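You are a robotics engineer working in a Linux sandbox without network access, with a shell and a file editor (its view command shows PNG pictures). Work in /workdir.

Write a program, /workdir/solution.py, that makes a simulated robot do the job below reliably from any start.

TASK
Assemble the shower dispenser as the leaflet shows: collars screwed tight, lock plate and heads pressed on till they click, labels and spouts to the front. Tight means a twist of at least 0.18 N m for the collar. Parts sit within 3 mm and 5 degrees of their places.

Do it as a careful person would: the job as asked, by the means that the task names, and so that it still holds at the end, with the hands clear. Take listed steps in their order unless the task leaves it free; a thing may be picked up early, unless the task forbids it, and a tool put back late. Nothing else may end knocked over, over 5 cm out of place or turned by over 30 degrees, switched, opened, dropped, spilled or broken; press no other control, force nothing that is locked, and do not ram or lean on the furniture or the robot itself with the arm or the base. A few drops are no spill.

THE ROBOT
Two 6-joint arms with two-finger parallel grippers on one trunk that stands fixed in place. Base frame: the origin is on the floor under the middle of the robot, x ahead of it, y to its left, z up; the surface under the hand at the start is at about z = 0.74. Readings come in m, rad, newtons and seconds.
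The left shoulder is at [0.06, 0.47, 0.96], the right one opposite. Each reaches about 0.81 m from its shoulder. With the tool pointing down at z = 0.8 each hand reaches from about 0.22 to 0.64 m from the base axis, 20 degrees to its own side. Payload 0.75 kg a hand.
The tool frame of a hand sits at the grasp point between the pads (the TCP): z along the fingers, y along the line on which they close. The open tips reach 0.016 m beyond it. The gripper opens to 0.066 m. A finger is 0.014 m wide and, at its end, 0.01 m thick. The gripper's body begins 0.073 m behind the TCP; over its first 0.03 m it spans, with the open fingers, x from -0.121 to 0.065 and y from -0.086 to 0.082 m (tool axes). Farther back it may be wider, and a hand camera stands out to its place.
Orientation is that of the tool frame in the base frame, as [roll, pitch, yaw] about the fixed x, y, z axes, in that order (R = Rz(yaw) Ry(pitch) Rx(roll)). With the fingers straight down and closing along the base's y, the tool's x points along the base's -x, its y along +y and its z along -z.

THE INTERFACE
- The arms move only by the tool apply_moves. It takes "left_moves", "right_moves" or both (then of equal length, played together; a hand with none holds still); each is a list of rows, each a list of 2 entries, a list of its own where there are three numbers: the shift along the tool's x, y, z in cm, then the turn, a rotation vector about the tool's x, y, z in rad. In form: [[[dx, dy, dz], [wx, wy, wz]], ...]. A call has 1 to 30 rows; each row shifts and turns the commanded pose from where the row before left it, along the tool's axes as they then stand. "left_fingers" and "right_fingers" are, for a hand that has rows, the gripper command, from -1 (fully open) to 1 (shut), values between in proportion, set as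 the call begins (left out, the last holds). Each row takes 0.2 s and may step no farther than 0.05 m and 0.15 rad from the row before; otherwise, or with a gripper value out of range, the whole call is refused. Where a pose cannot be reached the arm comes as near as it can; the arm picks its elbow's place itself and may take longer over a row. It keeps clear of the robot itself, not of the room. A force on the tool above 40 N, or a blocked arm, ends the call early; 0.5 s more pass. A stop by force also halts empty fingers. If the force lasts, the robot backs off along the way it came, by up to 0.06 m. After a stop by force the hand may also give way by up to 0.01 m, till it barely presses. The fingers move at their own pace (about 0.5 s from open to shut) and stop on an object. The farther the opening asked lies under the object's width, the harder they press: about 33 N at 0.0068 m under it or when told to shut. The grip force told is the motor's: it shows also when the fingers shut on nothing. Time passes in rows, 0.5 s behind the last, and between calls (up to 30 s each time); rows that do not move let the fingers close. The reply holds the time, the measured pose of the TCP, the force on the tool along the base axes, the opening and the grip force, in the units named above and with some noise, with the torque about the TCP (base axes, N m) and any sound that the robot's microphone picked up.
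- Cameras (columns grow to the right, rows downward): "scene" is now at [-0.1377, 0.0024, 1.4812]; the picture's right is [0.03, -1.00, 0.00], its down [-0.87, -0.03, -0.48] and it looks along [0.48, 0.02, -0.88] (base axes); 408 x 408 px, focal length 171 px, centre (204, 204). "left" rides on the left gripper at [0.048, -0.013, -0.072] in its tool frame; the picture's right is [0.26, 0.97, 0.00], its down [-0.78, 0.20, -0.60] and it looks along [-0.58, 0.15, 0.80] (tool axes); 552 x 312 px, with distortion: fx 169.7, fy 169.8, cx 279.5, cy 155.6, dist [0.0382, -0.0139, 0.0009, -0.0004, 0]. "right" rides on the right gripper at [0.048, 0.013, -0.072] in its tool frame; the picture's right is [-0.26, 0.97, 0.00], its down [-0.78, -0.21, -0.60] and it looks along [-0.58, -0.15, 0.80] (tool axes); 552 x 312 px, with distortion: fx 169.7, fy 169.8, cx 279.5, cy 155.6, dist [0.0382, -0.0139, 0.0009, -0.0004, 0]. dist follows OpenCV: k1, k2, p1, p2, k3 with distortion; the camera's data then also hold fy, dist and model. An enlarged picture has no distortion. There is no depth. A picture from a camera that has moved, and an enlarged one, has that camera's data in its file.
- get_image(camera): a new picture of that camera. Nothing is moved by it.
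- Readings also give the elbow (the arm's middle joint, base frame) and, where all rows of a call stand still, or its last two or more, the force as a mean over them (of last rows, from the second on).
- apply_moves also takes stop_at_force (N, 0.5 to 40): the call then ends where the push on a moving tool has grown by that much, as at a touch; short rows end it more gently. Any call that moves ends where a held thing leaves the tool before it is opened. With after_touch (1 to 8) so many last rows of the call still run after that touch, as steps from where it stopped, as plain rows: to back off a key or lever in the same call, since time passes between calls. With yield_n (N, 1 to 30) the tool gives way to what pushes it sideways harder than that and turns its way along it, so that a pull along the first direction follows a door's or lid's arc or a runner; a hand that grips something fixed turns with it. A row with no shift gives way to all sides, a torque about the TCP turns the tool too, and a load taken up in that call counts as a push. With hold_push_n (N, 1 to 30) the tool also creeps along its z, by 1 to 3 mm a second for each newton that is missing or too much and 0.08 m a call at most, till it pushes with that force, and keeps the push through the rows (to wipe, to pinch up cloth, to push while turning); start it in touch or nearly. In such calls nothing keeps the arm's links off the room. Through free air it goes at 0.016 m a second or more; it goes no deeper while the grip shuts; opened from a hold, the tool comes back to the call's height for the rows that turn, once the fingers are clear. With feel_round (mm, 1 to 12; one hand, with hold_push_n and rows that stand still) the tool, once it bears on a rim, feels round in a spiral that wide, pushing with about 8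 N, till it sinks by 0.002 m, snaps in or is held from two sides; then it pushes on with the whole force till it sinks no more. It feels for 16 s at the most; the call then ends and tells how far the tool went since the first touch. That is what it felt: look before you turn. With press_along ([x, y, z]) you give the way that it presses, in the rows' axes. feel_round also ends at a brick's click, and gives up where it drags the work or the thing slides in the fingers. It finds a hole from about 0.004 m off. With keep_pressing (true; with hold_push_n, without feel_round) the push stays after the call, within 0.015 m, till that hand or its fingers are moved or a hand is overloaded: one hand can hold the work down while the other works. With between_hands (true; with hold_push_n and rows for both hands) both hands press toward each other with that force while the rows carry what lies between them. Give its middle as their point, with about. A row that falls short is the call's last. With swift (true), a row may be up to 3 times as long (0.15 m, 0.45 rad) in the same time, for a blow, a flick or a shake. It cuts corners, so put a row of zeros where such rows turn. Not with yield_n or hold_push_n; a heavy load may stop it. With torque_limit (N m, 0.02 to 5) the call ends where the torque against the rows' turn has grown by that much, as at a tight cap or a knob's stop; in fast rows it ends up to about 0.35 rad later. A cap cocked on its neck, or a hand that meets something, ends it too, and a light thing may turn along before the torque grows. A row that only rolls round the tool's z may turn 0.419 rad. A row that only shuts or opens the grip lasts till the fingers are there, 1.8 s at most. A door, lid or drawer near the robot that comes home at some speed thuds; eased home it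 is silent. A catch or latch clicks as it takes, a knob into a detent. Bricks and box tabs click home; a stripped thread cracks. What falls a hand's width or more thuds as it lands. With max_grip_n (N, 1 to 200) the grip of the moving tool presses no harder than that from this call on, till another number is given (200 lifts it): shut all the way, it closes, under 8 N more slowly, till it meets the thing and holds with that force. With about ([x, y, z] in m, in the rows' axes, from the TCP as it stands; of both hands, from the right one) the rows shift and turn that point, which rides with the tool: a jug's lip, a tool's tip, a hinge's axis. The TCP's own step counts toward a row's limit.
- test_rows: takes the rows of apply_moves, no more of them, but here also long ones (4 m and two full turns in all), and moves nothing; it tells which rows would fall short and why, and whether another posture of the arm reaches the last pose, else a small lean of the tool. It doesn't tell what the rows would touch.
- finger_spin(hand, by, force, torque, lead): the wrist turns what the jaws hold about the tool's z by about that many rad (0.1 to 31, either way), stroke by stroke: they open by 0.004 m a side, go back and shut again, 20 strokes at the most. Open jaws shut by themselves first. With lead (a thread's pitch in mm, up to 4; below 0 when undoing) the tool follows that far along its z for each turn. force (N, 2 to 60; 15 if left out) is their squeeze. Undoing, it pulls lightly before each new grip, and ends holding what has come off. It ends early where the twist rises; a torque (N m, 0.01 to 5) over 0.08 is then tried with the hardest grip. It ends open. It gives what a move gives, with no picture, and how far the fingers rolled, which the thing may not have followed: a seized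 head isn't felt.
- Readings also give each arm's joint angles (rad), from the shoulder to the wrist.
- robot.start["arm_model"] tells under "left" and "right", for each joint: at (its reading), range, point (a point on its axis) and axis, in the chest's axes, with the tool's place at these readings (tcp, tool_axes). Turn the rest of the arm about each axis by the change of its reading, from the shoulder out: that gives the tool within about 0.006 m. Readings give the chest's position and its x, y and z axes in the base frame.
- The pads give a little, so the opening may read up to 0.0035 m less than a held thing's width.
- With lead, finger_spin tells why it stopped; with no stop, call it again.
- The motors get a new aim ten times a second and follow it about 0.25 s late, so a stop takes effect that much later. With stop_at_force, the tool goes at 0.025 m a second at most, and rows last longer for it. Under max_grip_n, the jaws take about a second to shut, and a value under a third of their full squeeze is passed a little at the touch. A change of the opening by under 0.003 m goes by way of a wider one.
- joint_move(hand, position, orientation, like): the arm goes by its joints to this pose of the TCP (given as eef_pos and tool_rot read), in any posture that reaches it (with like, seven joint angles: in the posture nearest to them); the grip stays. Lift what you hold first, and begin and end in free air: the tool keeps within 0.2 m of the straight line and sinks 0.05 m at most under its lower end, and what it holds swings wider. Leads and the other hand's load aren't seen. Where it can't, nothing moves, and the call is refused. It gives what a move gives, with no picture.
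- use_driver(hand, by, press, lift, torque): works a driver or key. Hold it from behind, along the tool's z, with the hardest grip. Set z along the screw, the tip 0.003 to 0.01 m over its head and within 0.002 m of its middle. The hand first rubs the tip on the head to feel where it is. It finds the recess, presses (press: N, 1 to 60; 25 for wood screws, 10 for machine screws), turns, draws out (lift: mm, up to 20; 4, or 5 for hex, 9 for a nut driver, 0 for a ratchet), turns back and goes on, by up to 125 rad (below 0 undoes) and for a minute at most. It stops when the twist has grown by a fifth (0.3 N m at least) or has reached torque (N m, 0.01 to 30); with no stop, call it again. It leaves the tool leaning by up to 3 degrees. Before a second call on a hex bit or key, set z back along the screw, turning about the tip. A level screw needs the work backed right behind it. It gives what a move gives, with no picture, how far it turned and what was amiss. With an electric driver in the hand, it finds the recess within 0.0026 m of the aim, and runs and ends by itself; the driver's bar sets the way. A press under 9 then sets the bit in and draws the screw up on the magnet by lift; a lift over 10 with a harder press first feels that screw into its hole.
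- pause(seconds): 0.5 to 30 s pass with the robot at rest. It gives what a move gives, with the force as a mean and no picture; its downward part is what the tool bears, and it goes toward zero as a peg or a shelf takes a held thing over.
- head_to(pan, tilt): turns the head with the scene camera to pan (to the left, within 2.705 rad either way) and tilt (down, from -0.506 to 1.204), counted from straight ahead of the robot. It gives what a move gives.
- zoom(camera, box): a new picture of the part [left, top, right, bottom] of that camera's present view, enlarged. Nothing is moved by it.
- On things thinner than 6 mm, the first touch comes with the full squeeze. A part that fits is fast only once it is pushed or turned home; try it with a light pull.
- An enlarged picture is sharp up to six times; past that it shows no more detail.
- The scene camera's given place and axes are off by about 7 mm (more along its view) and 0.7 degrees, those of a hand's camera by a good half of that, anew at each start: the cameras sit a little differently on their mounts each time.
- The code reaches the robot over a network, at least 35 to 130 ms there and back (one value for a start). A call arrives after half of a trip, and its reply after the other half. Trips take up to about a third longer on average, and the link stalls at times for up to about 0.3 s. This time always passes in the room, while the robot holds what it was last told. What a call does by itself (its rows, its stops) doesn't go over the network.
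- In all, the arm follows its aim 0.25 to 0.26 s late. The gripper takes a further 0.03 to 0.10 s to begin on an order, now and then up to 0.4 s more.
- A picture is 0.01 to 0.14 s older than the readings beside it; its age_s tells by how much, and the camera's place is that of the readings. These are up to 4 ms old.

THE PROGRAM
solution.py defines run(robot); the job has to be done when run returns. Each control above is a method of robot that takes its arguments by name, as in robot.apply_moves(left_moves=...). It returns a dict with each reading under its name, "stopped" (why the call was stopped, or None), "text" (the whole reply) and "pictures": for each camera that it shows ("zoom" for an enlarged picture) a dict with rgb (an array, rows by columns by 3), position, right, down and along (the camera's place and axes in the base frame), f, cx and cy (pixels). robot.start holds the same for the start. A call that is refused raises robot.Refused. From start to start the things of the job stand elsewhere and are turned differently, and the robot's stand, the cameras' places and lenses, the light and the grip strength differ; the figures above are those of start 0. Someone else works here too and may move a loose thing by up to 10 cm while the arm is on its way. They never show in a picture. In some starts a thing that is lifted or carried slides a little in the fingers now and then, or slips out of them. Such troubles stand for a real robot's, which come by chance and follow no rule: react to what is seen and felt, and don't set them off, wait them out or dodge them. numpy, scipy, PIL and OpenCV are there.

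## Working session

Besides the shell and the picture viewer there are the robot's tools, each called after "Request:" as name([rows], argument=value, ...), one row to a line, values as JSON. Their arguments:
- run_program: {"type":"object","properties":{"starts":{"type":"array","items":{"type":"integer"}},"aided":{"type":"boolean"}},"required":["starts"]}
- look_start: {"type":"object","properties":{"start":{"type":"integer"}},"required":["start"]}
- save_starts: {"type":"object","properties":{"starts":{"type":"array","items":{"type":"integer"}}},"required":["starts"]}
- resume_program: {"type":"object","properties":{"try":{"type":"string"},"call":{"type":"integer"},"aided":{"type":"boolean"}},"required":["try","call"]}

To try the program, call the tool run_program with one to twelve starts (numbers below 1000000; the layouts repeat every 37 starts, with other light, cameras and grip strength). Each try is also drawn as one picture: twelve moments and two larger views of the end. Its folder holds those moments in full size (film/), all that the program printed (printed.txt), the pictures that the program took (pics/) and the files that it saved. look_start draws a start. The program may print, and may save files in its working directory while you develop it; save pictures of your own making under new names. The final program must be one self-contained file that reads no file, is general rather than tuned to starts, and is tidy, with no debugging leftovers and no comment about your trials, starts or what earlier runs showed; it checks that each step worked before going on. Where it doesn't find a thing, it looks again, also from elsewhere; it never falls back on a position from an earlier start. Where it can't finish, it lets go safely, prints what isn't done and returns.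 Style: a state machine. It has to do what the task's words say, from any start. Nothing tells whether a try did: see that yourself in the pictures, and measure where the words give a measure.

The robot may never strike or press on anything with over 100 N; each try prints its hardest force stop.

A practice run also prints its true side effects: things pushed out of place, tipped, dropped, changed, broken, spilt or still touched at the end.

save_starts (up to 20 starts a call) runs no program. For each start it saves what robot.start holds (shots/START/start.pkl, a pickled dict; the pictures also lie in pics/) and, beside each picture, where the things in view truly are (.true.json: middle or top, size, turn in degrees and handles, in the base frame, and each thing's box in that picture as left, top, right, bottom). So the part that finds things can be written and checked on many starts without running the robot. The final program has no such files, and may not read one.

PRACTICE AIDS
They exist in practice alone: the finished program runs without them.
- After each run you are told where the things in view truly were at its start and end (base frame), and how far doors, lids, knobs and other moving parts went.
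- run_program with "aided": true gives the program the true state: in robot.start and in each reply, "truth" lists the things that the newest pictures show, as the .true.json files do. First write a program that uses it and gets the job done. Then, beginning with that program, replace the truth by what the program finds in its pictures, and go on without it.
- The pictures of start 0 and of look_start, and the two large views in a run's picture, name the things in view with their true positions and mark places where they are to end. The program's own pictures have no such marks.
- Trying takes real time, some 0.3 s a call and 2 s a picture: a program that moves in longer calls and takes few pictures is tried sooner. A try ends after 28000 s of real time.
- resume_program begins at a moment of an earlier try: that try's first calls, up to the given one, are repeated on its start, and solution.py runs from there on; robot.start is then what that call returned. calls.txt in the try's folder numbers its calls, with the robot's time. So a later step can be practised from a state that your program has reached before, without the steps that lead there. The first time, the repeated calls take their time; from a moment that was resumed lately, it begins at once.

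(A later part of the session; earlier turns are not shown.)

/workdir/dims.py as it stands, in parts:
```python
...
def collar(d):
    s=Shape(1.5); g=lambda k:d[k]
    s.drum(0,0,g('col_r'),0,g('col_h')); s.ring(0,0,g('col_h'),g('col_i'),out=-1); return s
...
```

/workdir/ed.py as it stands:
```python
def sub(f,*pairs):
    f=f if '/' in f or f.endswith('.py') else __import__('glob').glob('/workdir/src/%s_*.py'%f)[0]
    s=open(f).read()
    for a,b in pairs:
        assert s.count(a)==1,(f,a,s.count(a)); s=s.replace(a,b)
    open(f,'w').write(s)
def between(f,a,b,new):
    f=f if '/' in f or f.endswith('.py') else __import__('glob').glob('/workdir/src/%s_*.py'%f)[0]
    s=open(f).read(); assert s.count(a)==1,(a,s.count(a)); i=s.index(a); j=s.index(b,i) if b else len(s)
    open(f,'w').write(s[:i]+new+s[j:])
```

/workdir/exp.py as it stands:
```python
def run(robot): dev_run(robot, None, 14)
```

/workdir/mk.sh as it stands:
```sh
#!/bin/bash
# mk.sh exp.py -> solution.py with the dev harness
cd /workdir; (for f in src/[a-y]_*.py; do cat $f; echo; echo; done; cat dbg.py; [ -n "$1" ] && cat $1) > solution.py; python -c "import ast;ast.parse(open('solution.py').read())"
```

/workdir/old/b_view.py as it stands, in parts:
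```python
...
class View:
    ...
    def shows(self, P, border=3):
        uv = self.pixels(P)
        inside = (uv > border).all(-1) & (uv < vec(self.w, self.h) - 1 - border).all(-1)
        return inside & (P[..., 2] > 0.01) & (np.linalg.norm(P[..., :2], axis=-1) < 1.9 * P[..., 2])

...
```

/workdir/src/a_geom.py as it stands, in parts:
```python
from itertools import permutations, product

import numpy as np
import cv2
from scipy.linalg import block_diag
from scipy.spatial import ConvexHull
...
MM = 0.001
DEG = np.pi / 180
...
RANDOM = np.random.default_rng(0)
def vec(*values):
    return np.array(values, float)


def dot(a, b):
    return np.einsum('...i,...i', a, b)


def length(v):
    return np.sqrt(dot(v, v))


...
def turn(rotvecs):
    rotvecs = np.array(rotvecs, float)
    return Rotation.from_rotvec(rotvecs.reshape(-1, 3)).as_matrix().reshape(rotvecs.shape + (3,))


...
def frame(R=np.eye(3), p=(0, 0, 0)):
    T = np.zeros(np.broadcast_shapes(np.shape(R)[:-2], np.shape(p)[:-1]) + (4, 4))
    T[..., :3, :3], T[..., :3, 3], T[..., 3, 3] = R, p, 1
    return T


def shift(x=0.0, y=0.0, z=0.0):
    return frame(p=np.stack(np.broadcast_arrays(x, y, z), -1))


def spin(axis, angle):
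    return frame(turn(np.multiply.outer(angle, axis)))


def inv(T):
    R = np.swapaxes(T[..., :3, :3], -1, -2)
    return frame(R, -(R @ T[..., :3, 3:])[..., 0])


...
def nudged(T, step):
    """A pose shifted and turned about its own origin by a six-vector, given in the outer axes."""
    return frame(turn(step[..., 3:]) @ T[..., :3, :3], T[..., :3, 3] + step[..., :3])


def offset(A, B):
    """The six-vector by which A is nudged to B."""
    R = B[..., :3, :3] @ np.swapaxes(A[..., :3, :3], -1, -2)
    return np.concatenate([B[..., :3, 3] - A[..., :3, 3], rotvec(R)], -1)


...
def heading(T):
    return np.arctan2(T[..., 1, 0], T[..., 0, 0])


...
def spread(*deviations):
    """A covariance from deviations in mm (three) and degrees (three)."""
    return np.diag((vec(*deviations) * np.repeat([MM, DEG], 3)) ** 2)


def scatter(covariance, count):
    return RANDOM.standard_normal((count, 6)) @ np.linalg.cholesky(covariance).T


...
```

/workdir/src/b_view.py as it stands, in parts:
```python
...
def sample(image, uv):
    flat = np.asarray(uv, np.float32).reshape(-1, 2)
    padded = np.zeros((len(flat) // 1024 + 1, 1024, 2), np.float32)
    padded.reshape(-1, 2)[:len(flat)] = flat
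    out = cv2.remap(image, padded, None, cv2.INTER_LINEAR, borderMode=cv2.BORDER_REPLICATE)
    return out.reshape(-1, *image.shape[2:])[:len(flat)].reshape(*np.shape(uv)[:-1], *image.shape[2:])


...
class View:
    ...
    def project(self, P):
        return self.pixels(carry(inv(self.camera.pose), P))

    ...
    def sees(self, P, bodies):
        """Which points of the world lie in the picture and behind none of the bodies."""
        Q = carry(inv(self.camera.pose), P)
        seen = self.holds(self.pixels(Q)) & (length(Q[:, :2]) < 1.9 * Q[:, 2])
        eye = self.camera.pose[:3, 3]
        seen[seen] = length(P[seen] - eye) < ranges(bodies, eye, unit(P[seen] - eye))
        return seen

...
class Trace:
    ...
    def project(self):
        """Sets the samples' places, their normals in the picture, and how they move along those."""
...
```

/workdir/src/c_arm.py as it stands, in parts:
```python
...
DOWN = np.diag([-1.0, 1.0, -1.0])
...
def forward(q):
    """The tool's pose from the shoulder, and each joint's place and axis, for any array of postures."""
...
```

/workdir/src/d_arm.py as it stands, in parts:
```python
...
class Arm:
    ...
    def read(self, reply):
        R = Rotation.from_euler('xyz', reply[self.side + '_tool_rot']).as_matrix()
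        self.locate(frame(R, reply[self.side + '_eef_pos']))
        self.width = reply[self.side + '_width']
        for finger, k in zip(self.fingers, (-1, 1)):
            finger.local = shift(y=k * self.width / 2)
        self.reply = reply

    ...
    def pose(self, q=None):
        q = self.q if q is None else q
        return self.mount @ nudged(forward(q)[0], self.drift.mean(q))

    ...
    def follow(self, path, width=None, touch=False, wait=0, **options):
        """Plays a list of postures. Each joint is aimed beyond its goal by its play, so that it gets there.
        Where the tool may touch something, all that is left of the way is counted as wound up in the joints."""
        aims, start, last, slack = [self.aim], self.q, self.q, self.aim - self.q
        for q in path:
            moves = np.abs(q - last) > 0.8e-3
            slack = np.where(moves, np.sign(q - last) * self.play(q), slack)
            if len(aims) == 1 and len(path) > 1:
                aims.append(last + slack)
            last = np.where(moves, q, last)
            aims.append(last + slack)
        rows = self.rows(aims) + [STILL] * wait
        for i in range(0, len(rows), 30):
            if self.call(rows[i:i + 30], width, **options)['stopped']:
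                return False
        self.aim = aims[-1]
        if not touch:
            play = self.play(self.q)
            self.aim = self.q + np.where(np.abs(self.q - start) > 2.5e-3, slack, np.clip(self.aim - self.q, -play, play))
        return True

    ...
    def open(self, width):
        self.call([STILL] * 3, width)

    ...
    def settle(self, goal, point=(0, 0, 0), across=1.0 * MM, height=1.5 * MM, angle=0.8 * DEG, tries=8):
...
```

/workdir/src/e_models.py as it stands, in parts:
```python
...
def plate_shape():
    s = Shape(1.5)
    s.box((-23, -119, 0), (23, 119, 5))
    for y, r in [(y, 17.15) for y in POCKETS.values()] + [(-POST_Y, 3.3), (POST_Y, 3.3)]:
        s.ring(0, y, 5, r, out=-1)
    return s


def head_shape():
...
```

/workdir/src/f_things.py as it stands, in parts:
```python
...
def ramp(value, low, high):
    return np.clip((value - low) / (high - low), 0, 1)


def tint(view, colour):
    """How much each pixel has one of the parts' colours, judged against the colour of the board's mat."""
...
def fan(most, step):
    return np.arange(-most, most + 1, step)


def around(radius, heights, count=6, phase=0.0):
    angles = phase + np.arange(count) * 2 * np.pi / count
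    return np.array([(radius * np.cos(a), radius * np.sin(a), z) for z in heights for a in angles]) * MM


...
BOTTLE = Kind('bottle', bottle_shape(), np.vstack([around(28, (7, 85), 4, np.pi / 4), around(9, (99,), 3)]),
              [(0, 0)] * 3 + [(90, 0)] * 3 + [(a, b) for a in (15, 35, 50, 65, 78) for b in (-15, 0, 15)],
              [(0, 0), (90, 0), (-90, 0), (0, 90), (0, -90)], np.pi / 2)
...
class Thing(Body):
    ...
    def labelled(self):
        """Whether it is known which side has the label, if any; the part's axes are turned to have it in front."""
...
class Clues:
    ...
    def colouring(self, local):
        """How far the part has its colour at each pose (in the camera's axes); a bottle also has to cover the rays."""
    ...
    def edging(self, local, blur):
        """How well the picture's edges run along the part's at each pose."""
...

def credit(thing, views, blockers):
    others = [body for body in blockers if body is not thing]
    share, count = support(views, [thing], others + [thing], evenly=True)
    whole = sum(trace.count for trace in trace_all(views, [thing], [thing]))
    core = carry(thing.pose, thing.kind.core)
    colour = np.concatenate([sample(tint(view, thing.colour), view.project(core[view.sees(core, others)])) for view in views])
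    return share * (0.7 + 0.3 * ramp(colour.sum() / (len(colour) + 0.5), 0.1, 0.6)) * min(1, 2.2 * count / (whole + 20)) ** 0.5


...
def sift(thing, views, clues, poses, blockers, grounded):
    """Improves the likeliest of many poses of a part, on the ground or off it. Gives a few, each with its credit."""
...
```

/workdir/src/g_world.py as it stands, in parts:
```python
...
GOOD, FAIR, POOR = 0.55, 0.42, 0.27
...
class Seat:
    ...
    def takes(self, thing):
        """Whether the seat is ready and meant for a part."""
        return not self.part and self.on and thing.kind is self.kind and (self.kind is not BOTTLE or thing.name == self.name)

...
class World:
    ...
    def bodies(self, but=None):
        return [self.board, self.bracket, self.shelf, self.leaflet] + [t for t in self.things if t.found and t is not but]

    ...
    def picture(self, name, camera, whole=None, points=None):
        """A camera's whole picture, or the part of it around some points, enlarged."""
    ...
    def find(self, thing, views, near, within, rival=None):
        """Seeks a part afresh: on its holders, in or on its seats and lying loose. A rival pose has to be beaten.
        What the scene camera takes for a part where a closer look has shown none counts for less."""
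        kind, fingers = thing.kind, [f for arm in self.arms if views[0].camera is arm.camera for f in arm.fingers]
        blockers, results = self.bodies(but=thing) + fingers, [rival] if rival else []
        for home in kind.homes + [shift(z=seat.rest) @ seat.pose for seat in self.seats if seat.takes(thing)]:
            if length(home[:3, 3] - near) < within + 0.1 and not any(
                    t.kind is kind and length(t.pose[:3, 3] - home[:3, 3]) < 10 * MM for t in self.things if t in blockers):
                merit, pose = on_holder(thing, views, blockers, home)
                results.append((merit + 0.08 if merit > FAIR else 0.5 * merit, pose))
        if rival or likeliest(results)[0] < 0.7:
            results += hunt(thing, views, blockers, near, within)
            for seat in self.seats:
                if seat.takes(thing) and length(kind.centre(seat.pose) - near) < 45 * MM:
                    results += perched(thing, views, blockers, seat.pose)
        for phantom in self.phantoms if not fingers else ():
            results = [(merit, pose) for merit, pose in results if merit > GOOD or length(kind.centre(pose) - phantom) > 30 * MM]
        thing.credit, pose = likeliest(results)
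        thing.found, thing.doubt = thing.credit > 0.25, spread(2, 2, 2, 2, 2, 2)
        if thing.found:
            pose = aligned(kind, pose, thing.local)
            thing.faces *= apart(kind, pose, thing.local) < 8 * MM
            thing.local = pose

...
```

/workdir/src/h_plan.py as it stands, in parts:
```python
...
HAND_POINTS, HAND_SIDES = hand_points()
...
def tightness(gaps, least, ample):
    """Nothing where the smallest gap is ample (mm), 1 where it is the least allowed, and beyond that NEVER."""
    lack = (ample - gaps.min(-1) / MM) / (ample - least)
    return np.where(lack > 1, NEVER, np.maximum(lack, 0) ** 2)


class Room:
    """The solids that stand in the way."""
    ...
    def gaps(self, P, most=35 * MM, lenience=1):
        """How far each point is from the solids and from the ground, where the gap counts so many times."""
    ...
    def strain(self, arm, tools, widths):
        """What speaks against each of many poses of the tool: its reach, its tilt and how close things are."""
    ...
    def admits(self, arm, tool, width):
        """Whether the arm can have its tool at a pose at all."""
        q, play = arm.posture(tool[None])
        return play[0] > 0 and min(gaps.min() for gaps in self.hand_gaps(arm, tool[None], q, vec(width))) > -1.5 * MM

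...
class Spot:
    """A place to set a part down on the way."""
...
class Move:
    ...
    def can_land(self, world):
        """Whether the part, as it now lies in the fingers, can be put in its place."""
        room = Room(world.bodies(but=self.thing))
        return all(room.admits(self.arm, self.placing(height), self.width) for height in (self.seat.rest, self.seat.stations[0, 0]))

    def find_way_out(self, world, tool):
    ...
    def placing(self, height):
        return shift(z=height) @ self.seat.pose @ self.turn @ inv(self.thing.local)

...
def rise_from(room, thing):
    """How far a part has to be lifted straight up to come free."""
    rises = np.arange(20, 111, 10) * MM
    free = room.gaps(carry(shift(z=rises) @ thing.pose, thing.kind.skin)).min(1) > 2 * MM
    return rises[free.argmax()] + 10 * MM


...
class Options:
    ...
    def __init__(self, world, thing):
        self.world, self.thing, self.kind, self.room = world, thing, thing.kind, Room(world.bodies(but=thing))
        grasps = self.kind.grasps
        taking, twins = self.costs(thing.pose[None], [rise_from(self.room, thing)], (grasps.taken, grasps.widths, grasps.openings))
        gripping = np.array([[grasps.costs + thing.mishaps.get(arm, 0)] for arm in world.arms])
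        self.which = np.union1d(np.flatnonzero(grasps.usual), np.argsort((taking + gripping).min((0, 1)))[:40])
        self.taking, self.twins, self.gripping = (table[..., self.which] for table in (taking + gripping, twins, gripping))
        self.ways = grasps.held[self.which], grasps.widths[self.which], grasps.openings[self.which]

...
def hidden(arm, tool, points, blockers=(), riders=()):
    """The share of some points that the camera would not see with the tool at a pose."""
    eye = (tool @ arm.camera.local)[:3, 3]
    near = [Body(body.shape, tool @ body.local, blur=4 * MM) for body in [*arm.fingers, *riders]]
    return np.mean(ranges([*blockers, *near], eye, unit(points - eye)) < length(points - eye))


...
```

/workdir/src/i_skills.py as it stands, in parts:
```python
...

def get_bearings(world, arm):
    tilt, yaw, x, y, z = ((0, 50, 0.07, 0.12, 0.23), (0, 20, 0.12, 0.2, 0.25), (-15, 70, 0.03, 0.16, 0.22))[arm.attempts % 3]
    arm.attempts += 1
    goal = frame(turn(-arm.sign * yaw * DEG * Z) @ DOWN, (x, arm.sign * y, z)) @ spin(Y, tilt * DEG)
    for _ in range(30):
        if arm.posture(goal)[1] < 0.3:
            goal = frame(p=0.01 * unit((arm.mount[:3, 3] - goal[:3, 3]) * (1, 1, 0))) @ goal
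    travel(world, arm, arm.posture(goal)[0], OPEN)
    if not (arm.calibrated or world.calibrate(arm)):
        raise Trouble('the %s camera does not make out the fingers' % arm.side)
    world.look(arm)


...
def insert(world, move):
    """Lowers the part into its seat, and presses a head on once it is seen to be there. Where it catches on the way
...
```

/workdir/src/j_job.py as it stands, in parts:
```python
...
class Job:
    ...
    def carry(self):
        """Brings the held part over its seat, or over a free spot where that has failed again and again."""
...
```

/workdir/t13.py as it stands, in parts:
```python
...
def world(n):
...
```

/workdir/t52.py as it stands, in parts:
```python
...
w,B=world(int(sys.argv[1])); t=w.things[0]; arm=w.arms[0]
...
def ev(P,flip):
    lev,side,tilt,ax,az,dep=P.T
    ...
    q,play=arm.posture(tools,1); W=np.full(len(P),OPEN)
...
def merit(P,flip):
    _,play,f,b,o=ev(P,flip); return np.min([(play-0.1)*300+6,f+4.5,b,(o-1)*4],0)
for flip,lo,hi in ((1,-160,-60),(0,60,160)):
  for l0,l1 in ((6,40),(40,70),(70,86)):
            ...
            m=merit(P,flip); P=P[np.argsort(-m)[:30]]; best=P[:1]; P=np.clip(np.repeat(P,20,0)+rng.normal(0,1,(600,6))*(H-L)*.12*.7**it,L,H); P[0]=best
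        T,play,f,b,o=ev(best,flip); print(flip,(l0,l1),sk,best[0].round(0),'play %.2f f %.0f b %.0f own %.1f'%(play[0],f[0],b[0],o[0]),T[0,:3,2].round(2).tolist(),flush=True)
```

```bash
cd /workdir; cat > t53.py <<'E'
exec(open('t52.py').read().split('for flip,lo')[0])
def who(P,flip):
    T=ev(P,flip)[0]; pts=HAND_POINTS[HAND_SIDES==0]; W=carry(T[0],pts)
    for b in w.bodies(but=t):
        g=Room([b]).gaps(W); k=g.argmin()
        if g[k]<.015: print('     ',getattr(b,'name','leaflet' if b is w.leaflet else 'board'),'%.0f'%(g[k]*1e3),pts[k]*1e3,W[k]*1e3)
for flip,lo,hi in ((1,-160,-60),(0,60,160)):
  for l0,l1 in ((6,40),(40,70),(70,88)):
    for sk in (18,30):
        L=vec(l0,-20,lo,-sk,-sk,8); H=vec(l1,22,hi,sk,sk,14)
        P=rng.uniform(L,H,(8000,6))
        for it in range(11):
            m=merit(P,flip); P=P[np.argsort(-m)[:50]]; best=P[:1]; P=np.clip(np.repeat(P,20,0)+rng.normal(0,1,(1000,6))*(H-L)*.12*.75**it,L,H); P[0]=best
        T,play,f,b,o=ev(best,flip); print(flip,(l0,l1),sk,best[0].round(0),'play %.2f f %.0f b %.0f own %.1f'%(play[0],f[0],b[0],o[0]),T[0,:3,2].round(2).tolist(),flush=True); who(best,flip)
E
time python t53.py 21
```

```text
1 (6, 40) 18 [   6.   22. -129.   12.   -6.   13.] play 0.39 f 1 b 6 own 6.0 [0.91, -0.03, -0.41]
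      board 6 [ 65. -30. -65.] [120.45 129.99   5.96]
      board 6 [ 65. -30. -65.] [120.45 129.99   5.96]
      board 6 [ 65. -30. -65.] [120.45 129.99   5.96]
      leaflet 6 [ 65. -30. -65.] [120.45 129.99   5.96]
      blue bottle 6 [ 65. -30. -65.] [120.45 129.99   5.96]
      orange bottle 6 [ 65. -30. -65.] [120.45 129.99   5.96]
      plate 6 [ 65. -30. -65.] [120.45 129.99   5.96]
      pump 6 [-38.  86. -73.] [159.83 244.33 103.45]
      pump 6 [ 65. -30. -65.] [120.45 129.99   5.96]
      pump 6 [ 65. -30. -65.] [120.45 129.99   5.96]
      collar 6 [ 65. -30. -65.] [120.45 129.99   5.96]
      collar 6 [ 65. -30. -65.] [120.45 129.99   5.96]
      collar 6 [ 65. -30. -65.] [120.45 129.99   5.96]
      head 6 [ 65. -30. -65.] [120.45 129.99   5.96]
      head 6 [ 65. -30. -65.] [120.45 129.99   5.96]
      head 6 [ 65. -30. -65.] [120.45 129.99   5.96]
1 (6, 40) 30 [   6.   22. -129.   12.   -6.   12.] play 0.40 f 1 b 5 own 5.5 [0.91, -0.02, -0.42]
      board 6 [ 65. -30. -65.] [121.91 129.13   5.5 ]
      board 6 [ 65. -30. -65.] [121.91 129.13   5.5 ]
      board 6 [ 65. -30. -65.] [121.91 129.13   5.5 ]
      leaflet 6 [ 65. -30. -65.] [121.91 129.13   5.5 ]
      blue bottle 6 [ 65. -30. -65.] [121.91 129.13   5.5 ]
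      orange bottle 6 [ 65. -30. -65.] [121.91 129.13   5.5 ]
      plate 6 [ 65. -30. -65.] [121.91 129.13   5.5 ]
      pump 5 [-38.  86. -73.] [160.5  244.01 102.67]
      pump 6 [ 65. -30. -65.] [121.91 129.13   5.5 ]
      pump 6 [ 65. -30. -65.] [121.91 129.13   5.5 ]
      collar 6 [ 65. -30. -65.] [121.91 129.13   5.5 ]
      collar 6 [ 65. -30. -65.] [121.91 129.13   5.5 ]
      collar 6 [ 65. -30. -65.] [121.91 129.13   5.5 ]
      head 6 [ 65. -30. -65.] [121.91 129.13   5.5 ]
      head 6 [ 65. -30. -65.] [121.91 129.13   5.5 ]
      head 6 [ 65. -30. -65.] [121.91 129.13   5.5 ]
1 (40, 70) 18 [  49.    4. -113.    9.   -3.    8.] play 0.10 f 3 b 5 own 5.2 [0.76, 0.05, -0.65]
      board 5 [ 13.  -21.5 -73. ] [196.08 140.29  78.02]
      pump 5 [   0.   86. -100.] [179.59 246.48 108.09]
      pump 5 [ 38.   21.5 -73. ] [177.94 183.    60.12]
1 (40, 70) 30 [  68.   -8. -118.   -2.  -17.    8.] play 0.18 f 11 b 5 own 2.5 [0.83, -0.09, -0.55]
      board 5 [ 38.  -21.5 -73. ] [200.46 146.09  53.04]
      board 13 [ 65.  30. -65.] [188.03 187.04  12.87]
      board 13 [ 65.  30. -65.] [188.03 187.04  12.87]
      leaflet 13 [ 65.  30. -65.] [188.03 187.04  12.87]
      blue bottle 13 [ 65.  30. -65.] [188.03 187.04  12.87]
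      orange bottle 13 [ 65.  30. -65.] [188.03 187.04  12.87]
      plate 13 [ 65.  30. -65.] [188.03 187.04  12.87]
      pump 9 [  38.   86. -100.] [168.81 251.18  37.51]
      pump 6 [  38.    0. -100.] [176.12 168.98  61.71]
      pump 13 [ 65.  30. -65.] [188.03 187.04  12.87]
      collar 13 [ 65.  30. -65.] [188.03 187.04  12.87]
      collar 13 [ 65.  30. -65.] [188.03 187.04  12.87]
      collar 13 [ 65.  30. -65.] [188.03 187.04  12.87]
      head 13 [ 65.  30. -65.] [188.03 187.04  12.87]
      head 13 [ 65.  30. -65.] [188.03 187.04  12.87]
      head 13 [ 65.  30. -65.] [188.03 187.04  12.87]
1 (70, 88) 18 [  85.   18. -137.    3.  -16.    9.] play 0.14 f 11 b 8 own 6.1 [0.96, -0.04, -0.26]
      board 8 [ 65.   0. -90.] [179.03 160.41  28.45]
      pump 8 [ -38.   43. -125.] [171.34 227.06 124.27]
      pump 8 [ -38.    0. -125.] [172.23 185.22 134.15]
1 (70, 88) 30 [ 88.  22. -94.  23. -30.  14.] play 0.11 f 34 b 9 own 4.3 [0.44, -0.43, -0.79]
      board 9 [ 65. -30. -65.] [192.82 190.98 103.07]
      pump 14 [ 65.   0. -90.] [193.46 228.25 114.71]
      pump 13 [ 65. -30. -65.] [192.82 190.98 103.07]
0 (6, 40) 18 [ 18.  -5.  99. -11.  -6.  10.] play 0.10 f 1 b 5 own 5.3 [0.58, -0.01, -0.82]
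      board 5 [-38.   21.5 -73. ] [162.44 140.32  59.62]
      pump 5 [   0.  -86. -100.] [178.47 247.97 103.01]
      pump 6 [-13.  -21.5 -73. ] [183.1  183.27  73.85]
0 (6, 40) 30 [ 20.  -7. 100.  -9.  -6.  12.] play 0.10 f 1 b 5 own 5.4 [0.59, -0.01, -0.81]
      board 5 [-13.   21.5 -73. ] [184.22 140.37  74.39]
      pump 5 [   0.  -86. -100.] [177.78 248.23 102.32]
      pump 5 [-38.  -21.5 -73. ] [163.54 182.94  59.09]
0 (40, 70) 18 [ 55.  22.  92. -17. -15.  14.] play 0.12 f 11 b 9 own 5.4 [0.46, -0.18, -0.87]
      board 9 [-83. -22. -92.] [145.43 214.7  103.49]
      pump 12 [ -38.  -43. -100.] [184.54 231.89 130.04]
      pump 9 [-62.  22. -92.] [155.75 169.44 118.39]
0 (40, 70) 30 [ 50.  22.  91. -20. -16.  13.] play 0.12 f 9 b 10 own 4.2 [0.44, -0.19, -0.88]
      board 10 [-83. -22. -92.] [145.34 219.44 103.57]
      pump 13 [ -38.  -43. -100.] [185.7  234.02 129.81]
      pump 10 [-62.  22. -92.] [153.32 173.45 117.65]
0 (70, 88) 18 [ 77.  22.  94.  -2. -18.  11.] play 0.11 f 15 b 7 own 7.2 [0.53, -0.21, -0.82]
      board 7 [-83. -22. -92.] [155.93 198.35 100.7 ]
      pump 12 [-83. -22. -92.] [155.93 198.35 100.7 ]
0 (70, 88) 30 [ 73.  21.  85.   3. -27.  14.] play 0.11 f 18 b 9 own 5.7 [0.41, -0.38, -0.83]
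      board 9 [-104.  -22.  -92.] [139.44 206.93 103.04]
      pump 9 [-83.  22. -92.] [160.13 171.43 129.29]
      pump 12 [ -38.  -86. -125.] [183.78 290.65 126.83]
real	0m23.763s
user	0m40.889s
sys	0m2.980s
```

```bash
cd /workdir; for f in src/[a-y]_*.py; do cat $f; echo; echo; done > /tmp/final.py; python -m pyflakes /tmp/final.py 2>&1 | head; awk 'length>120{print FILENAME":"FNR": "length}' src/*.py | wc -l; awk 'length>120{print FILENAME":"FNR": "$0}' src/*.py; python - <<'E'
import ast,re,collections
s=open('/tmp/final.py').read(); t=ast.parse(s)
names=collections.Counter(re.findall(r'\b\w+\b',s))
for n in ast.walk(t):
    if isinstance(n,(ast.FunctionDef,ast.ClassDef)) and names[n.name]<2: print('unused def',n.name)
    if isinstance(n,ast.Name) and isinstance(n.ctx,ast.Store) and names[n.id]<2: print('unused',n.id)
    if isinstance(n,ast.Attribute) and isinstance(n.ctx,ast.Store) and names[n.attr]<2: print('unused attr',n.attr)
for f in ast.walk(t):
    if isinstance(f,ast.FunctionDef):
        loads={n.id for n in ast.walk(f) if isinstance(n,ast.Name) and isinstance(n.ctx,ast.Load)}
        st={n.id for n in ast.walk(f) if isinstance(n,ast.Name) and isinstance(n.ctx,ast.Store)}|{a.arg for a in f.args.args}
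        u=st-loads-{'_','self'}
        if u: print(f.name,u)
E
```

```text
python3.13: No module named pyflakes
50
src/a_geom.py:132:         numbers = [np.broadcast_to(c, n) for c in (dot(N1, U), dot(N1, V), dot(N2, U), dot(N2, V), radius * MM, side, number)]
src/d_arm.py:140:             self.aim = self.q + np.where(np.abs(self.q - start) > 2.5e-3, slack, np.clip(self.aim - self.q, -play, play))
src/d_arm.py:145:         aims = np.vstack(aims[:1] + [np.linspace(a, b, int(np.abs(b - a).max() / 0.5) + 2)[1:] for a, b in zip(aims, aims[1:])])
src/d_arm.py:150:             rows += [[(100 / n * turn(-step[3:] * i / n) @ step[:3]).tolist(), (step[3:] / n).tolist()] for i in range(n)]
src/f_things.py:80: PLATE = Kind('plate', plate_shape(), np.array([(x, y, 4) for x in (-15, 15) for y in (-110, -90, -32, 32, 90, 110)]) * MM,
src/f_things.py:82: HEAD = Kind('head', head_shape(), np.vstack([around(8, (16,), 5), np.array([(x, 0, 17) for x in (-18, -26, -34)]) * MM]),
src/f_things.py:83:             [(0, 0), (0, -21), (93, -12), (-93, -12)] * 2 + [(20, -10), (-20, -10), (0, 30), (50, -20), (-50, -20), (180, 0)],
src/f_things.py:227:             total[some] += weight[some] * (clue.colouring(local[some]) + (clue.edging(local[some], blur) if blur else 0))
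src/f_things.py:259:     colour = np.concatenate([sample(tint(view, thing.colour), view.project(core[view.sees(core, others)])) for view in views])
src/f_things.py:260:     return share * (0.7 + 0.3 * ramp(colour.sum() / (len(colour) + 0.5), 0.1, 0.6)) * min(1, 2.2 * count / (whole + 20)) ** 0.5
src/f_things.py:316:     results = sift(thing, views, clues, nudged(poses, scatter(spread(3, 3, 4, tilt, tilt, 1), len(poses))), blockers, False)
src/g_world.py:32:         return not self.part and self.on and thing.kind is self.kind and (self.kind is not BOTTLE or thing.name == self.name)
src/g_world.py:67:     bottles = [Seat(bracket, colour + ' bottle', BOTTLE, None, (0, y, FLOOR), [(48, 0), (30, 0)]) for colour, y in POCKETS.items()]
src/g_world.py:68:     pumps = [Seat(bracket, 'pump in the ' + under.name, PUMP, under, (0, 0, NECK_TOP), [(104, -88), (32, -26)]) for under in bottles]
src/g_world.py:69:     collars = [Seat(bracket, 'collar on the ' + under.name, COLLAR, under, (0, 0, 96), [(50, 16), (21, 16)], 8) for under in bottles]
src/g_world.py:71:     heads = [Seat(bracket, 'head on the ' + under.name, HEAD, under, (0, 0, 21.5), [(42, 0), (18, 0)], 3.5) for under in pumps]
src/g_world.py:91:         return [self.board, self.bracket, self.shelf, self.leaflet] + [t for t in self.things if t.found and t is not but]
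src/g_world.py:132:         base = frame(p=camera.local[:3, 3]) @ spin(Z, heading(camera.local @ inv(whole.told))) @ frame(p=-whole.told[:3, 3])
src/g_world.py:163:             _, bracket.local = likeliest(scan(view, group, shift(x, y) @ start @ spin(Z, yaw), 1.5) for yaw in fan(45, 3) * DEG)
src/g_world.py:174:         _, pose = likeliest(scan(view, [self.leaflet], shift(x, y, TABLE_Z * MM) @ spin(Z, yaw), 2.0) for yaw in fan(24, 3) * DEG)
src/g_world.py:182:         views = [self.picture('scene', camera, whole, MM * np.array([(x, y, z) for x in (x0, x1) for y in (y0, y1) for z in (0, top)]))
src/g_world.py:218:                     t.kind is kind and length(t.pose[:3, 3] - home[:3, 3]) < 10 * MM for t in self.things if t in blockers):
src/g_world.py:227:             results = [(merit, pose) for merit, pose in results if merit > GOOD or length(kind.centre(pose) - phantom) > 30 * MM]
src/g_world.py:238:         for bottle, view, k in product([t for t in self.things if t.kind is BOTTLE and t.found and t.sure], views, range(4)):
src/g_world.py:244:             label, plain = (view.project(P[view.sees(P, blockers)]) for P in (carry(face, LABEL_POINTS), carry(face, PLAIN_POINTS)))
src/g_world.py:249:                 elif colour.max() < 0.05 and np.sum(sample(tint(view, bottle.colour), plain) > 0.7) > max(2, 0.7 * len(plain)):
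src/h_plan.py:97:         for slant, height, pull in product([0] + [0.05] * 10, (0, 0.12, 0.16, 0.2, 0.24, 0.29, 0.35, 0.42), (0, 0.04, 0.1)):
src/h_plan.py:100:             vias = [raised(q, height, pull, RANDOM.normal(0, slant, 3) * RANDOM.choice((0.1, 1, 1))) for q in (arm.q, goal)]
src/h_plan.py:132:         """Pinches of a width (mm) for each turn about the part's z, at a point in the turned axes, rolled about x there,
src/h_plan.py:140:             self.taken, self.held = np.vstack([self.taken, [taken]]), np.vstack([self.held, [pinch @ tool if rights else taken]])
src/h_plan.py:153:         grasps.add(50, quarters, (14 * side, 0, level), side * np.arange(84, 133, 6), 8, 1.5, product(fan(12, 12), repeat=2), True)
src/h_plan.py:171:         grasps.add(52, (90 * side,), (0, 14 * side, 16), fan(110, 10), depth, depth / 9, product((0,), fan(11, 11)), risk=6)
src/h_plan.py:193:         cost = share + np.max([room.strain(arm, frame(p=part * way) @ tools[k], openings[k]) for part in (0.3, 0.6, 1)], 0)
src/h_plan.py:229:         self.grasp, self.turn = grasps.twins[taken] @ grasps.taken[grasp], grasps.twins[placed] @ inv(grasps.twins[taken])
src/h_plan.py:250:         return all(room.admits(self.arm, self.placing(height), self.width) for height in (self.seat.rest, self.seat.stations[0, 0]))
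src/h_plan.py:294:         costs = sum(room.strain(move.arm, shift(z=height) @ tools, move.opening) for height in (Spot.rest, 25 * MM, 50 * MM))
src/h_plan.py:306:         taking, twins = self.costs(thing.pose[None], [rise_from(self.room, thing)], (grasps.taken, grasps.widths, grasps.openings))
src/h_plan.py:309:         self.taking, self.twins, self.gripping = (table[..., self.which] for table in (taking + gripping, twins, gripping))
src/h_plan.py:317:         costs, turns = self.costs((shift(z=seat.rest) @ seat.pose)[None], [3 * MM, seat.stations[0, 0] - seat.rest], self.ways)
src/h_plan.py:318:         loose = Room([other for other in self.world.things if other.found and other.parent is None and other is not self.thing])
src/h_plan.py:324:         return Move(costs[a, s, g], self.world.arms[a], self.thing, seat_at(s), self.which[g], self.twins[a, 0, g], turns[a, s, g])
src/h_plan.py:339:             stale = stale + 2 * (length(offset(stages, visit) * vec(25, 25, 25, 2, 2, 2)) < 1)[:, None] + 0.3 * bool(self.thing.visits)
src/h_plan.py:375:         turns = spin(Z, RANDOM.uniform(-np.pi, np.pi, n)) @ frame(turn(RANDOM.normal(0, (0.15, 0.35, 0), (n, 3))) @ DOWN)
src/h_plan.py:390:                 options.append((costs[k] + 6 * hidden(arm, tools[k], points, blockers) + tightness(gaps[0], 12, 30), arm, tools[k]))
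src/i_skills.py:42:     tilt, yaw, x, y, z = ((0, 50, 0.07, 0.12, 0.23), (0, 20, 0.12, 0.2, 0.25), (-15, 70, 0.03, 0.16, 0.22))[arm.attempts % 3]
src/i_skills.py:127:     stem, asides = carry(seat.pose, around(5, (-6, 2, 10))), np.vstack([around(radius, (0,), 12) for radius in (30, 50)])
src/i_skills.py:155:         if arm.settle(goal, point, 0.8 * across, 2 * MM, angle) and length(away[:2]) < 3 * across and length(askew) < 2 * DEG:
src/i_skills.py:244: # ---------------------------------------------------------------- pressing a part home, and turning a spout to the front
src/i_skills.py:322:         merit = first - last - 6 * abs(tilt) + 4 * ease + 0.8 * (arm is at_hand) - 2 * collar.mishaps.get((arm, tilt), 0)
src/j_job.py:105:         sides = [] if thing.labelled() else [(thing.pose @ spin(Z, k * np.pi / 2))[:3, :3] @ -X for k in np.flatnonzero(thing.faces >= 0)]
```

```bash
cd /workdir; cat > /tmp/tidy.py <<'E'
import sys; sys.path.insert(0,'/workdir')
from ed import *
sub('a',("""        numbers = [np.broadcast_to(c, n) for c in (dot(N1, U), dot(N1, V), dot(N2, U), dot(N2, V), radius * MM, side, number)]
""","""        normals = [dot(N1, U), dot(N1, V), dot(N2, U), dot(N2, V)]
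        numbers = [np.broadcast_to(c, n) for c in (*normals, radius * MM, side, number)]
"""))
sub('d',("""            play = self.play(self.q)
            self.aim = self.q + np.where(np.abs(self.q - start) > 2.5e-3, slack, np.clip(self.aim - self.q, -play, play))
""","""            play, moved = self.play(self.q), np.abs(self.q - start) > 2.5e-3
            self.aim = self.q + np.where(moved, slack, np.clip(self.aim - self.q, -play, play))
"""),("""        aims = np.vstack(aims[:1] + [np.linspace(a, b, int(np.abs(b - a).max() / 0.5) + 2)[1:] for a, b in zip(aims, aims[1:])])
        rows, poses = [], forward(aims)[0]
""","""        legs = [np.linspace(a, b, int(np.abs(b - a).max() / 0.5) + 2)[1:] for a, b in zip(aims, aims[1:])]
        rows, poses = [], forward(np.vstack(aims[:1] + legs))[0]
"""),("""            rows += [[(100 / n * turn(-step[3:] * i / n) @ step[:3]).tolist(), (step[3:] / n).tolist()] for i in range(n)]
""","""            for i in range(n):
                rows.append([(100 / n * turn(-step[3:] * i / n) @ step[:3]).tolist(), (step[3:] / n).tolist()])
"""))
sub('f',("plate_shape(), np.array(","plate_shape(),\n             np.array("),
("head_shape(), np.vstack(","head_shape(),\n            np.vstack("),
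("] * 2 + [(20, -10)","] * 2\n            + [(20, -10)"),
("""            total[some] += weight[some] * (clue.colouring(local[some]) + (clue.edging(local[some], blur) if blur else 0))
""","""            edging = clue.edging(local[some], blur) if blur else 0
            total[some] += weight[some] * (clue.colouring(local[some]) + edging)
"""),
("view.project(core[view.sees(core, others)])) for view in views])","view.project(core[view.sees(core, others)]))\n                             for view in views])"),
("""    return share * (0.7 + 0.3 * ramp(colour.sum() / (len(colour) + 0.5), 0.1, 0.6)) * min(1, 2.2 * count / (whole + 20)) ** 0.5
""","""    coloured, shown = ramp(colour.sum() / (len(colour) + 0.5), 0.1, 0.6), min(1, 2.2 * count / (whole + 20))
    return share * (0.7 + 0.3 * coloured) * shown ** 0.5
"""),
("def credit(thing, views, blockers):\n",'def credit(thing, views, blockers):\n    """How well the pictures bear a part out at its pose, by its edges, its colour and how much of it shows."""\n'),
("""    results = sift(thing, views, clues, nudged(poses, scatter(spread(3, 3, 4, tilt, tilt, 1), len(poses))), blockers, False)
""","""    poses = nudged(poses, scatter(spread(3, 3, 4, tilt, tilt, 1), len(poses)))
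    results = sift(thing, views, clues, poses, blockers, False)
"""))
sub('g',("""        return not self.part and self.on and thing.kind is self.kind and (self.kind is not BOTTLE or thing.name == self.name)
""","""        meant = thing.kind is self.kind and (self.kind is not BOTTLE or thing.name == self.name)
        return not self.part and self.on and meant
"""),
("(30, 0)]) for colour","(30, 0)])\n               for colour"),
("(32, -26)]) for under","(32, -26)])\n             for under"),
("16)], 8) for under","16)], 8)\n               for under"),
("3.5) for under","3.5)\n             for under"),
("""        return [self.board, self.bracket, self.shelf, self.leaflet] + [t for t in self.things if t.found and t is not but]
""","""        parts = [thing for thing in self.things if thing.found and thing is not but]
        return [self.board, self.bracket, self.shelf, self.leaflet] + parts
"""),
("""        base = frame(p=camera.local[:3, 3]) @ spin(Z, heading(camera.local @ inv(whole.told))) @ frame(p=-whole.told[:3, 3])
""","""        turned = spin(Z, heading(camera.local @ inv(whole.told)))
        base = frame(p=camera.local[:3, 3]) @ turned @ frame(p=-whole.told[:3, 3])
"""),
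("1.5) for yaw in fan(45","1.5)\n                                         for yaw in fan(45"),
("2.0) for yaw in fan(24","2.0)\n                            for yaw in fan(24"),
("""        views = [self.picture('scene', camera, whole, MM * np.array([(x, y, z) for x in (x0, x1) for y in (y0, y1) for z in (0, top)]))
""","""        views = [self.picture('scene', camera, whole, MM * np.array(list(product((x0, x1), (y0, y1), (0, top)))))
"""),
("""        for home in kind.homes + [shift(z=seat.rest) @ seat.pose for seat in self.seats if seat.takes(thing)]:
            if length(home[:3, 3] - near) < within + 0.1 and not any(
                    t.kind is kind and length(t.pose[:3, 3] - home[:3, 3]) < 10 * MM for t in self.things if t in blockers):
""","""        twins = [other.pose[:3, 3] for other in self.things if other in blockers and other.kind is kind]
        for home in kind.homes + [shift(z=seat.rest) @ seat.pose for seat in self.seats if seat.takes(thing)]:
            taken = any(length(twin - home[:3, 3]) < 10 * MM for twin in twins)
            if length(home[:3, 3] - near) < within + 0.1 and not taken:
"""),
("in results if merit > GOOD or","in results\n                       if merit > GOOD or"),
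("""        for bottle, view, k in product([t for t in self.things if t.kind is BOTTLE and t.found and t.sure], views, range(4)):
""","""        bottles = [thing for thing in self.things if thing.kind is BOTTLE and thing.found and thing.sure]
        for bottle, view, k in product(bottles, views, range(4)):
"""),
("blockers)]) for P in (carry(face","blockers)])\n                            for P in (carry(face"),
("""                elif colour.max() < 0.05 and np.sum(sample(tint(view, bottle.colour), plain) > 0.7) > max(2, 0.7 * len(plain)):
                    bottle.faces[k] += 1
""","""                elif colour.max() < 0.05 and len(plain):
                    bottle.faces[k] += np.sum(sample(tint(view, bottle.colour), plain) > 0.7) > max(2, 0.7 * len(plain))
"""))
sub('h',("""        for slant, height, pull in product([0] + [0.05] * 10, (0, 0.12, 0.16, 0.2, 0.24, 0.29, 0.35, 0.42), (0, 0.04, 0.1)):
""","""        heights = (0, 0.12, 0.16, 0.2, 0.24, 0.29, 0.35, 0.42)
        for slant, height, pull in product([0] + [0.05] * 10, heights, (0, 0.04, 0.1)):
"""),
("(0.1, 1, 1))) for q in","(0.1, 1, 1)))\n                    for q in"),
("""        \"\"\"Pinches of a width (mm) for each turn about the part's z, at a point in the turned axes, rolled about x there,
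        for each tilt about the closing line; the point lies at a depth beyond the TCP. A skew turns the closing line
        about x and z, and the part either stays so or rights itself between the pads. The risk counts where it is put
        in its seat so.\"\"\"
""","""        \"\"\"Pinches of a width (mm) for each turn about the part's z, at a point in the turned axes, rolled about x
        there, for each tilt about the closing line; the point lies at a depth beyond the TCP. A skew turns the closing
        line about x and z, and the part either stays so or rights itself between the pads. The risk counts where it is
        put in its seat so.\"\"\"
"""),
("""            self.taken, self.held = np.vstack([self.taken, [taken]]), np.vstack([self.held, [pinch @ tool if rights else taken]])
""","""            self.taken = np.vstack([self.taken, [taken]])
            self.held = np.vstack([self.held, [pinch @ tool if rights else taken]])
"""),
("8, 1.5, product(fan(12, 12), repeat=2), True)","8, 1.5,\n                   skews=product(fan(12, 12), repeat=2), rights=True)"),
("depth / 9, product((0,), fan(11, 11)), risk=6)","depth / 9,\n                   skews=product((0,), fan(11, 11)), risk=6)"),
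("""        cost = share + np.max([room.strain(arm, frame(p=part * way) @ tools[k], openings[k]) for part in (0.3, 0.6, 1)], 0)
""","""        strains = [room.strain(arm, frame(p=part * way) @ tools[k], openings[k]) for part in (0.3, 0.6, 1)]
        cost = share + np.max(strains, 0)
"""),
("""        self.grasp, self.turn = grasps.twins[taken] @ grasps.taken[grasp], grasps.twins[placed] @ inv(grasps.twins[taken])
""","""        self.grasp = grasps.twins[taken] @ grasps.taken[grasp]
        self.turn = grasps.twins[placed] @ inv(grasps.twins[taken])
"""),
("""        room = Room(world.bodies(but=self.thing))
        return all(room.admits(self.arm, self.placing(height), self.width) for height in (self.seat.rest, self.seat.stations[0, 0]))
""","""        room, heights = Room(world.bodies(but=self.thing)), (self.seat.rest, self.seat.stations[0, 0])
        return all(room.admits(self.arm, self.placing(height), self.width) for height in heights)
"""),
("move.opening) for height in (Spot.rest","move.opening)\n                    for height in (Spot.rest"),
("""        grasps = self.kind.grasps
        taking, twins = self.costs(thing.pose[None], [rise_from(self.room, thing)], (grasps.taken, grasps.widths, grasps.openings))
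""","""        grasps, rise = self.kind.grasps, rise_from(self.room, thing)
        taking, twins = self.costs(thing.pose[None], [rise], (grasps.taken, grasps.widths, grasps.openings))
"""),
("""        self.taking, self.twins, self.gripping = (table[..., self.which] for table in (taking + gripping, twins, gripping))
""","""        self.twins, self.gripping = twins[..., self.which], gripping[..., self.which]
        self.taking = taking[..., self.which] + self.gripping
"""),
("""        costs, turns = self.costs((shift(z=seat.rest) @ seat.pose)[None], [3 * MM, seat.stations[0, 0] - seat.rest], self.ways)
        loose = Room([other for other in self.world.things if other.found and other.parent is None and other is not self.thing])
""","""        rises = 3 * MM, seat.stations[0, 0] - seat.rest
        costs, turns = self.costs((shift(z=seat.rest) @ seat.pose)[None], rises, self.ways)
        loose = Room([t for t in self.world.things if t.found and t.parent is None and t is not self.thing])
"""),
("seat_at(s), self.which[g], self.twins","seat_at(s),\n                    self.which[g], self.twins"),
("""            stale = stale + 2 * (length(offset(stages, visit) * vec(25, 25, 25, 2, 2, 2)) < 1)[:, None] + 0.3 * bool(self.thing.visits)
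""","""            same = length(offset(stages, visit) * vec(25, 25, 25, 2, 2, 2)) < 1
            stale = stale + 2 * same[:, None] + 0.3 * bool(self.thing.visits)
"""),
("""        turns = spin(Z, RANDOM.uniform(-np.pi, np.pi, n)) @ frame(turn(RANDOM.normal(0, (0.15, 0.35, 0), (n, 3))) @ DOWN)
""","""        yaws, tilts = RANDOM.uniform(-np.pi, np.pi, n), RANDOM.normal(0, (0.15, 0.35, 0), (n, 3))
        turns = spin(Z, yaws) @ frame(turn(tilts) @ DOWN)
"""),
("""                options.append((costs[k] + 6 * hidden(arm, tools[k], points, blockers) + tightness(gaps[0], 12, 30), arm, tools[k]))
""","""                cost = costs[k] + 6 * hidden(arm, tools[k], points, blockers) + tightness(gaps[0], 12, 30)
                options.append((cost, arm, tools[k]))
"""))
sub('i',("""def get_bearings(world, arm):
    tilt, yaw, x, y, z = ((0, 50, 0.07, 0.12, 0.23), (0, 20, 0.12, 0.2, 0.25), (-15, 70, 0.03, 0.16, 0.22))[arm.attempts % 3]
""","""def get_bearings(world, arm):
    \"\"\"Looks at the board and the bracket from high above, from another place at each attempt.\"\"\"
    places = (0, 50, 0.07, 0.12, 0.23), (0, 20, 0.12, 0.2, 0.25), (-15, 70, 0.03, 0.16, 0.22)
    tilt, yaw, x, y, z = places[arm.attempts % len(places)]
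"""),
("""    stem, asides = carry(seat.pose, around(5, (-6, 2, 10))), np.vstack([around(radius, (0,), 12) for radius in (30, 50)])
""","""    stem = carry(seat.pose, around(5, (-6, 2, 10)))
    asides = np.vstack([around(radius, (0,), 12) for radius in (30, 50)])
"""),
("""        if arm.settle(goal, point, 0.8 * across, 2 * MM, angle) and length(away[:2]) < 3 * across and length(askew) < 2 * DEG:
""","""        slight = length(away[:2]) < 3 * across and length(askew) < 2 * DEG
        if arm.settle(goal, point, 0.8 * across, 2 * MM, angle) and slight:
"""),
("pressing a part home, and turning a spout to the front","pressing parts home, turning spouts to the front"),
("""        merit = first - last - 6 * abs(tilt) + 4 * ease + 0.8 * (arm is at_hand) - 2 * collar.mishaps.get((arm, tilt), 0)
""","""        tried = collar.mishaps.get((arm, tilt), 0)
        merit = first - last - 6 * abs(tilt) + 4 * ease + 0.8 * (arm is at_hand) - 2 * tried
"""))
sub('j',("""        sides = [] if thing.labelled() else [(thing.pose @ spin(Z, k * np.pi / 2))[:3, :3] @ -X for k in np.flatnonzero(thing.faces >= 0)]
""","""        faces = [] if thing.labelled() else np.flatnonzero(thing.faces >= 0)
        sides = [(thing.pose @ spin(Z, k * np.pi / 2))[:3, :3] @ -X for k in faces]
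"""))
sub('a',("from itertools import permutations, product\n\nimport numpy as np\nimport cv2\n",'''"""Assembles the shower dispenser: three bottles, their pumps and collars, the lock plate and three heads.

All parts are found by fitting their edges to the cameras' pictures, and each hand is placed by what its own camera
shows of the board and the bracket. The state machine is the class Job at the end; all before it is what it uses.
"""
from itertools import permutations, product

import cv2
import numpy as np
'''))
E
python /tmp/tidy.py; awk 'length>120{print FILENAME":"FNR": "$0}' src/*.py; ./mk.sh exp.py; cat dev.py | head -20; python t13.py 1 29
```

```text
import glob,pickle,time,sys,os
for f in sorted(glob.glob('/workdir/src/[a-y]_*.py')): exec(compile(open(f).read(),f,'exec'))
np.set_printoptions(precision=2,suppress=True,linewidth=180)
U=np.repeat([1e3,1/DEG],3)
def draw(view,bodies,blockers=None,scale=2,gamma=0.7,apart=3,im=None,color=(255,0,0)):
    if im is None: im=cv2.resize((255*(view.rgb/255.)**gamma).astype(np.uint8),None,fx=scale,fy=scale,interpolation=cv2.INTER_CUBIC)
    if not bodies: return im
    t=Trace(view,bodies,bodies if blockers is None else blockers,apart)
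    if t.count:
        t.project()
        for u,v in (t.uv+0.5)*scale-0.5: cv2.circle(im,(int(round(u*16)),int(round(v*16))),14,color,-1,cv2.LINE_AA,4)
    return im
def grid(ims,cols,name='v/a.png'):
    from PIL import Image
    h=max(i.shape[0] for i in ims);w=max(i.shape[1] for i in ims)
    M=np.zeros((h*(-(-len(ims)//cols)),w*cols,3),np.uint8)
    for k,i in enumerate(ims): M[k//cols*h:k//cols*h+i.shape[0],k%cols*w:k%cols*w+i.shape[1]]=i
    Image.fromarray(M).save(name)
SURVEY=[f'runs/012_start{s}' for s in(37,38,39,40)]+[f'runs/013_start{s}' for s in(43,45,46,48,52,54,55,58,61,64,65,70)]
def schur(views,bodies,blockers,priors,variants,reach=.4,scale_b=.15):
1 [ 0.34 -0.06] grL0.0 blL1.7 orL4.0 puL0.9 puL1.7 puL2.4 coR0.6 (r 0 5.6) coR0.7 (r 0 5.6) coR0.8 (l 0 5.6) plR0.8 heR0.2 heR0.4 heR0.5 23s
  skip orange bottle 90
29 [ 0.34 -0.06] grL0.0 blR0.0 orL11.7* orL5.6* orR0.4 puL0.9 puL1.7 puL2.4 coR0.6 (r 0 5.6) coR0.8 (l 0 5.6) coR0.8 (r 0 5.6) plR0.8 heR0.2 heR0.4 heR0.5 38s
```

```bash
cd /workdir; df -h . | tail -1; du -sh runs; mkdir -p bak/s12; cp src/*.py bak/s12/; echo "def run(robot): dev_run(robot, None, 18)" > exp.py; ./mk.sh exp.py; cat ov.sh f.sh
```

```text
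/dev/vda        252G   15G   67G  18% /
13G	runs
#!/bin/bash
for r in "$@"; do echo "== $r"; grep "STATE\|TROUBLE\|END" runs/$r/log.txt | awk '{ if ($3=="STATE") printf "%s ", substr($4,1,4); else printf "\n%s\n", substr($0,1,140)}'; done
#!/bin/bash
# f.sh run_start from to [width]: plain log lines
awk -v a=$2 -v b=$3 '{ if (match($0,/^\[[0-9]+/)) n=substr($0,2,RLENGTH-1)+0; if (n>=a && n<=b) print }' /workdir/runs/$1/log.txt | sed 's/  */ /g; s/\[ /[/g; s/apply_moves //; s/ [0-9]*s\]/]/; s/{.[a-z]*_fingers.: [-0-9.]*} //; s/; the commanded pose.*//' | cut -c1-${4:-200}
```

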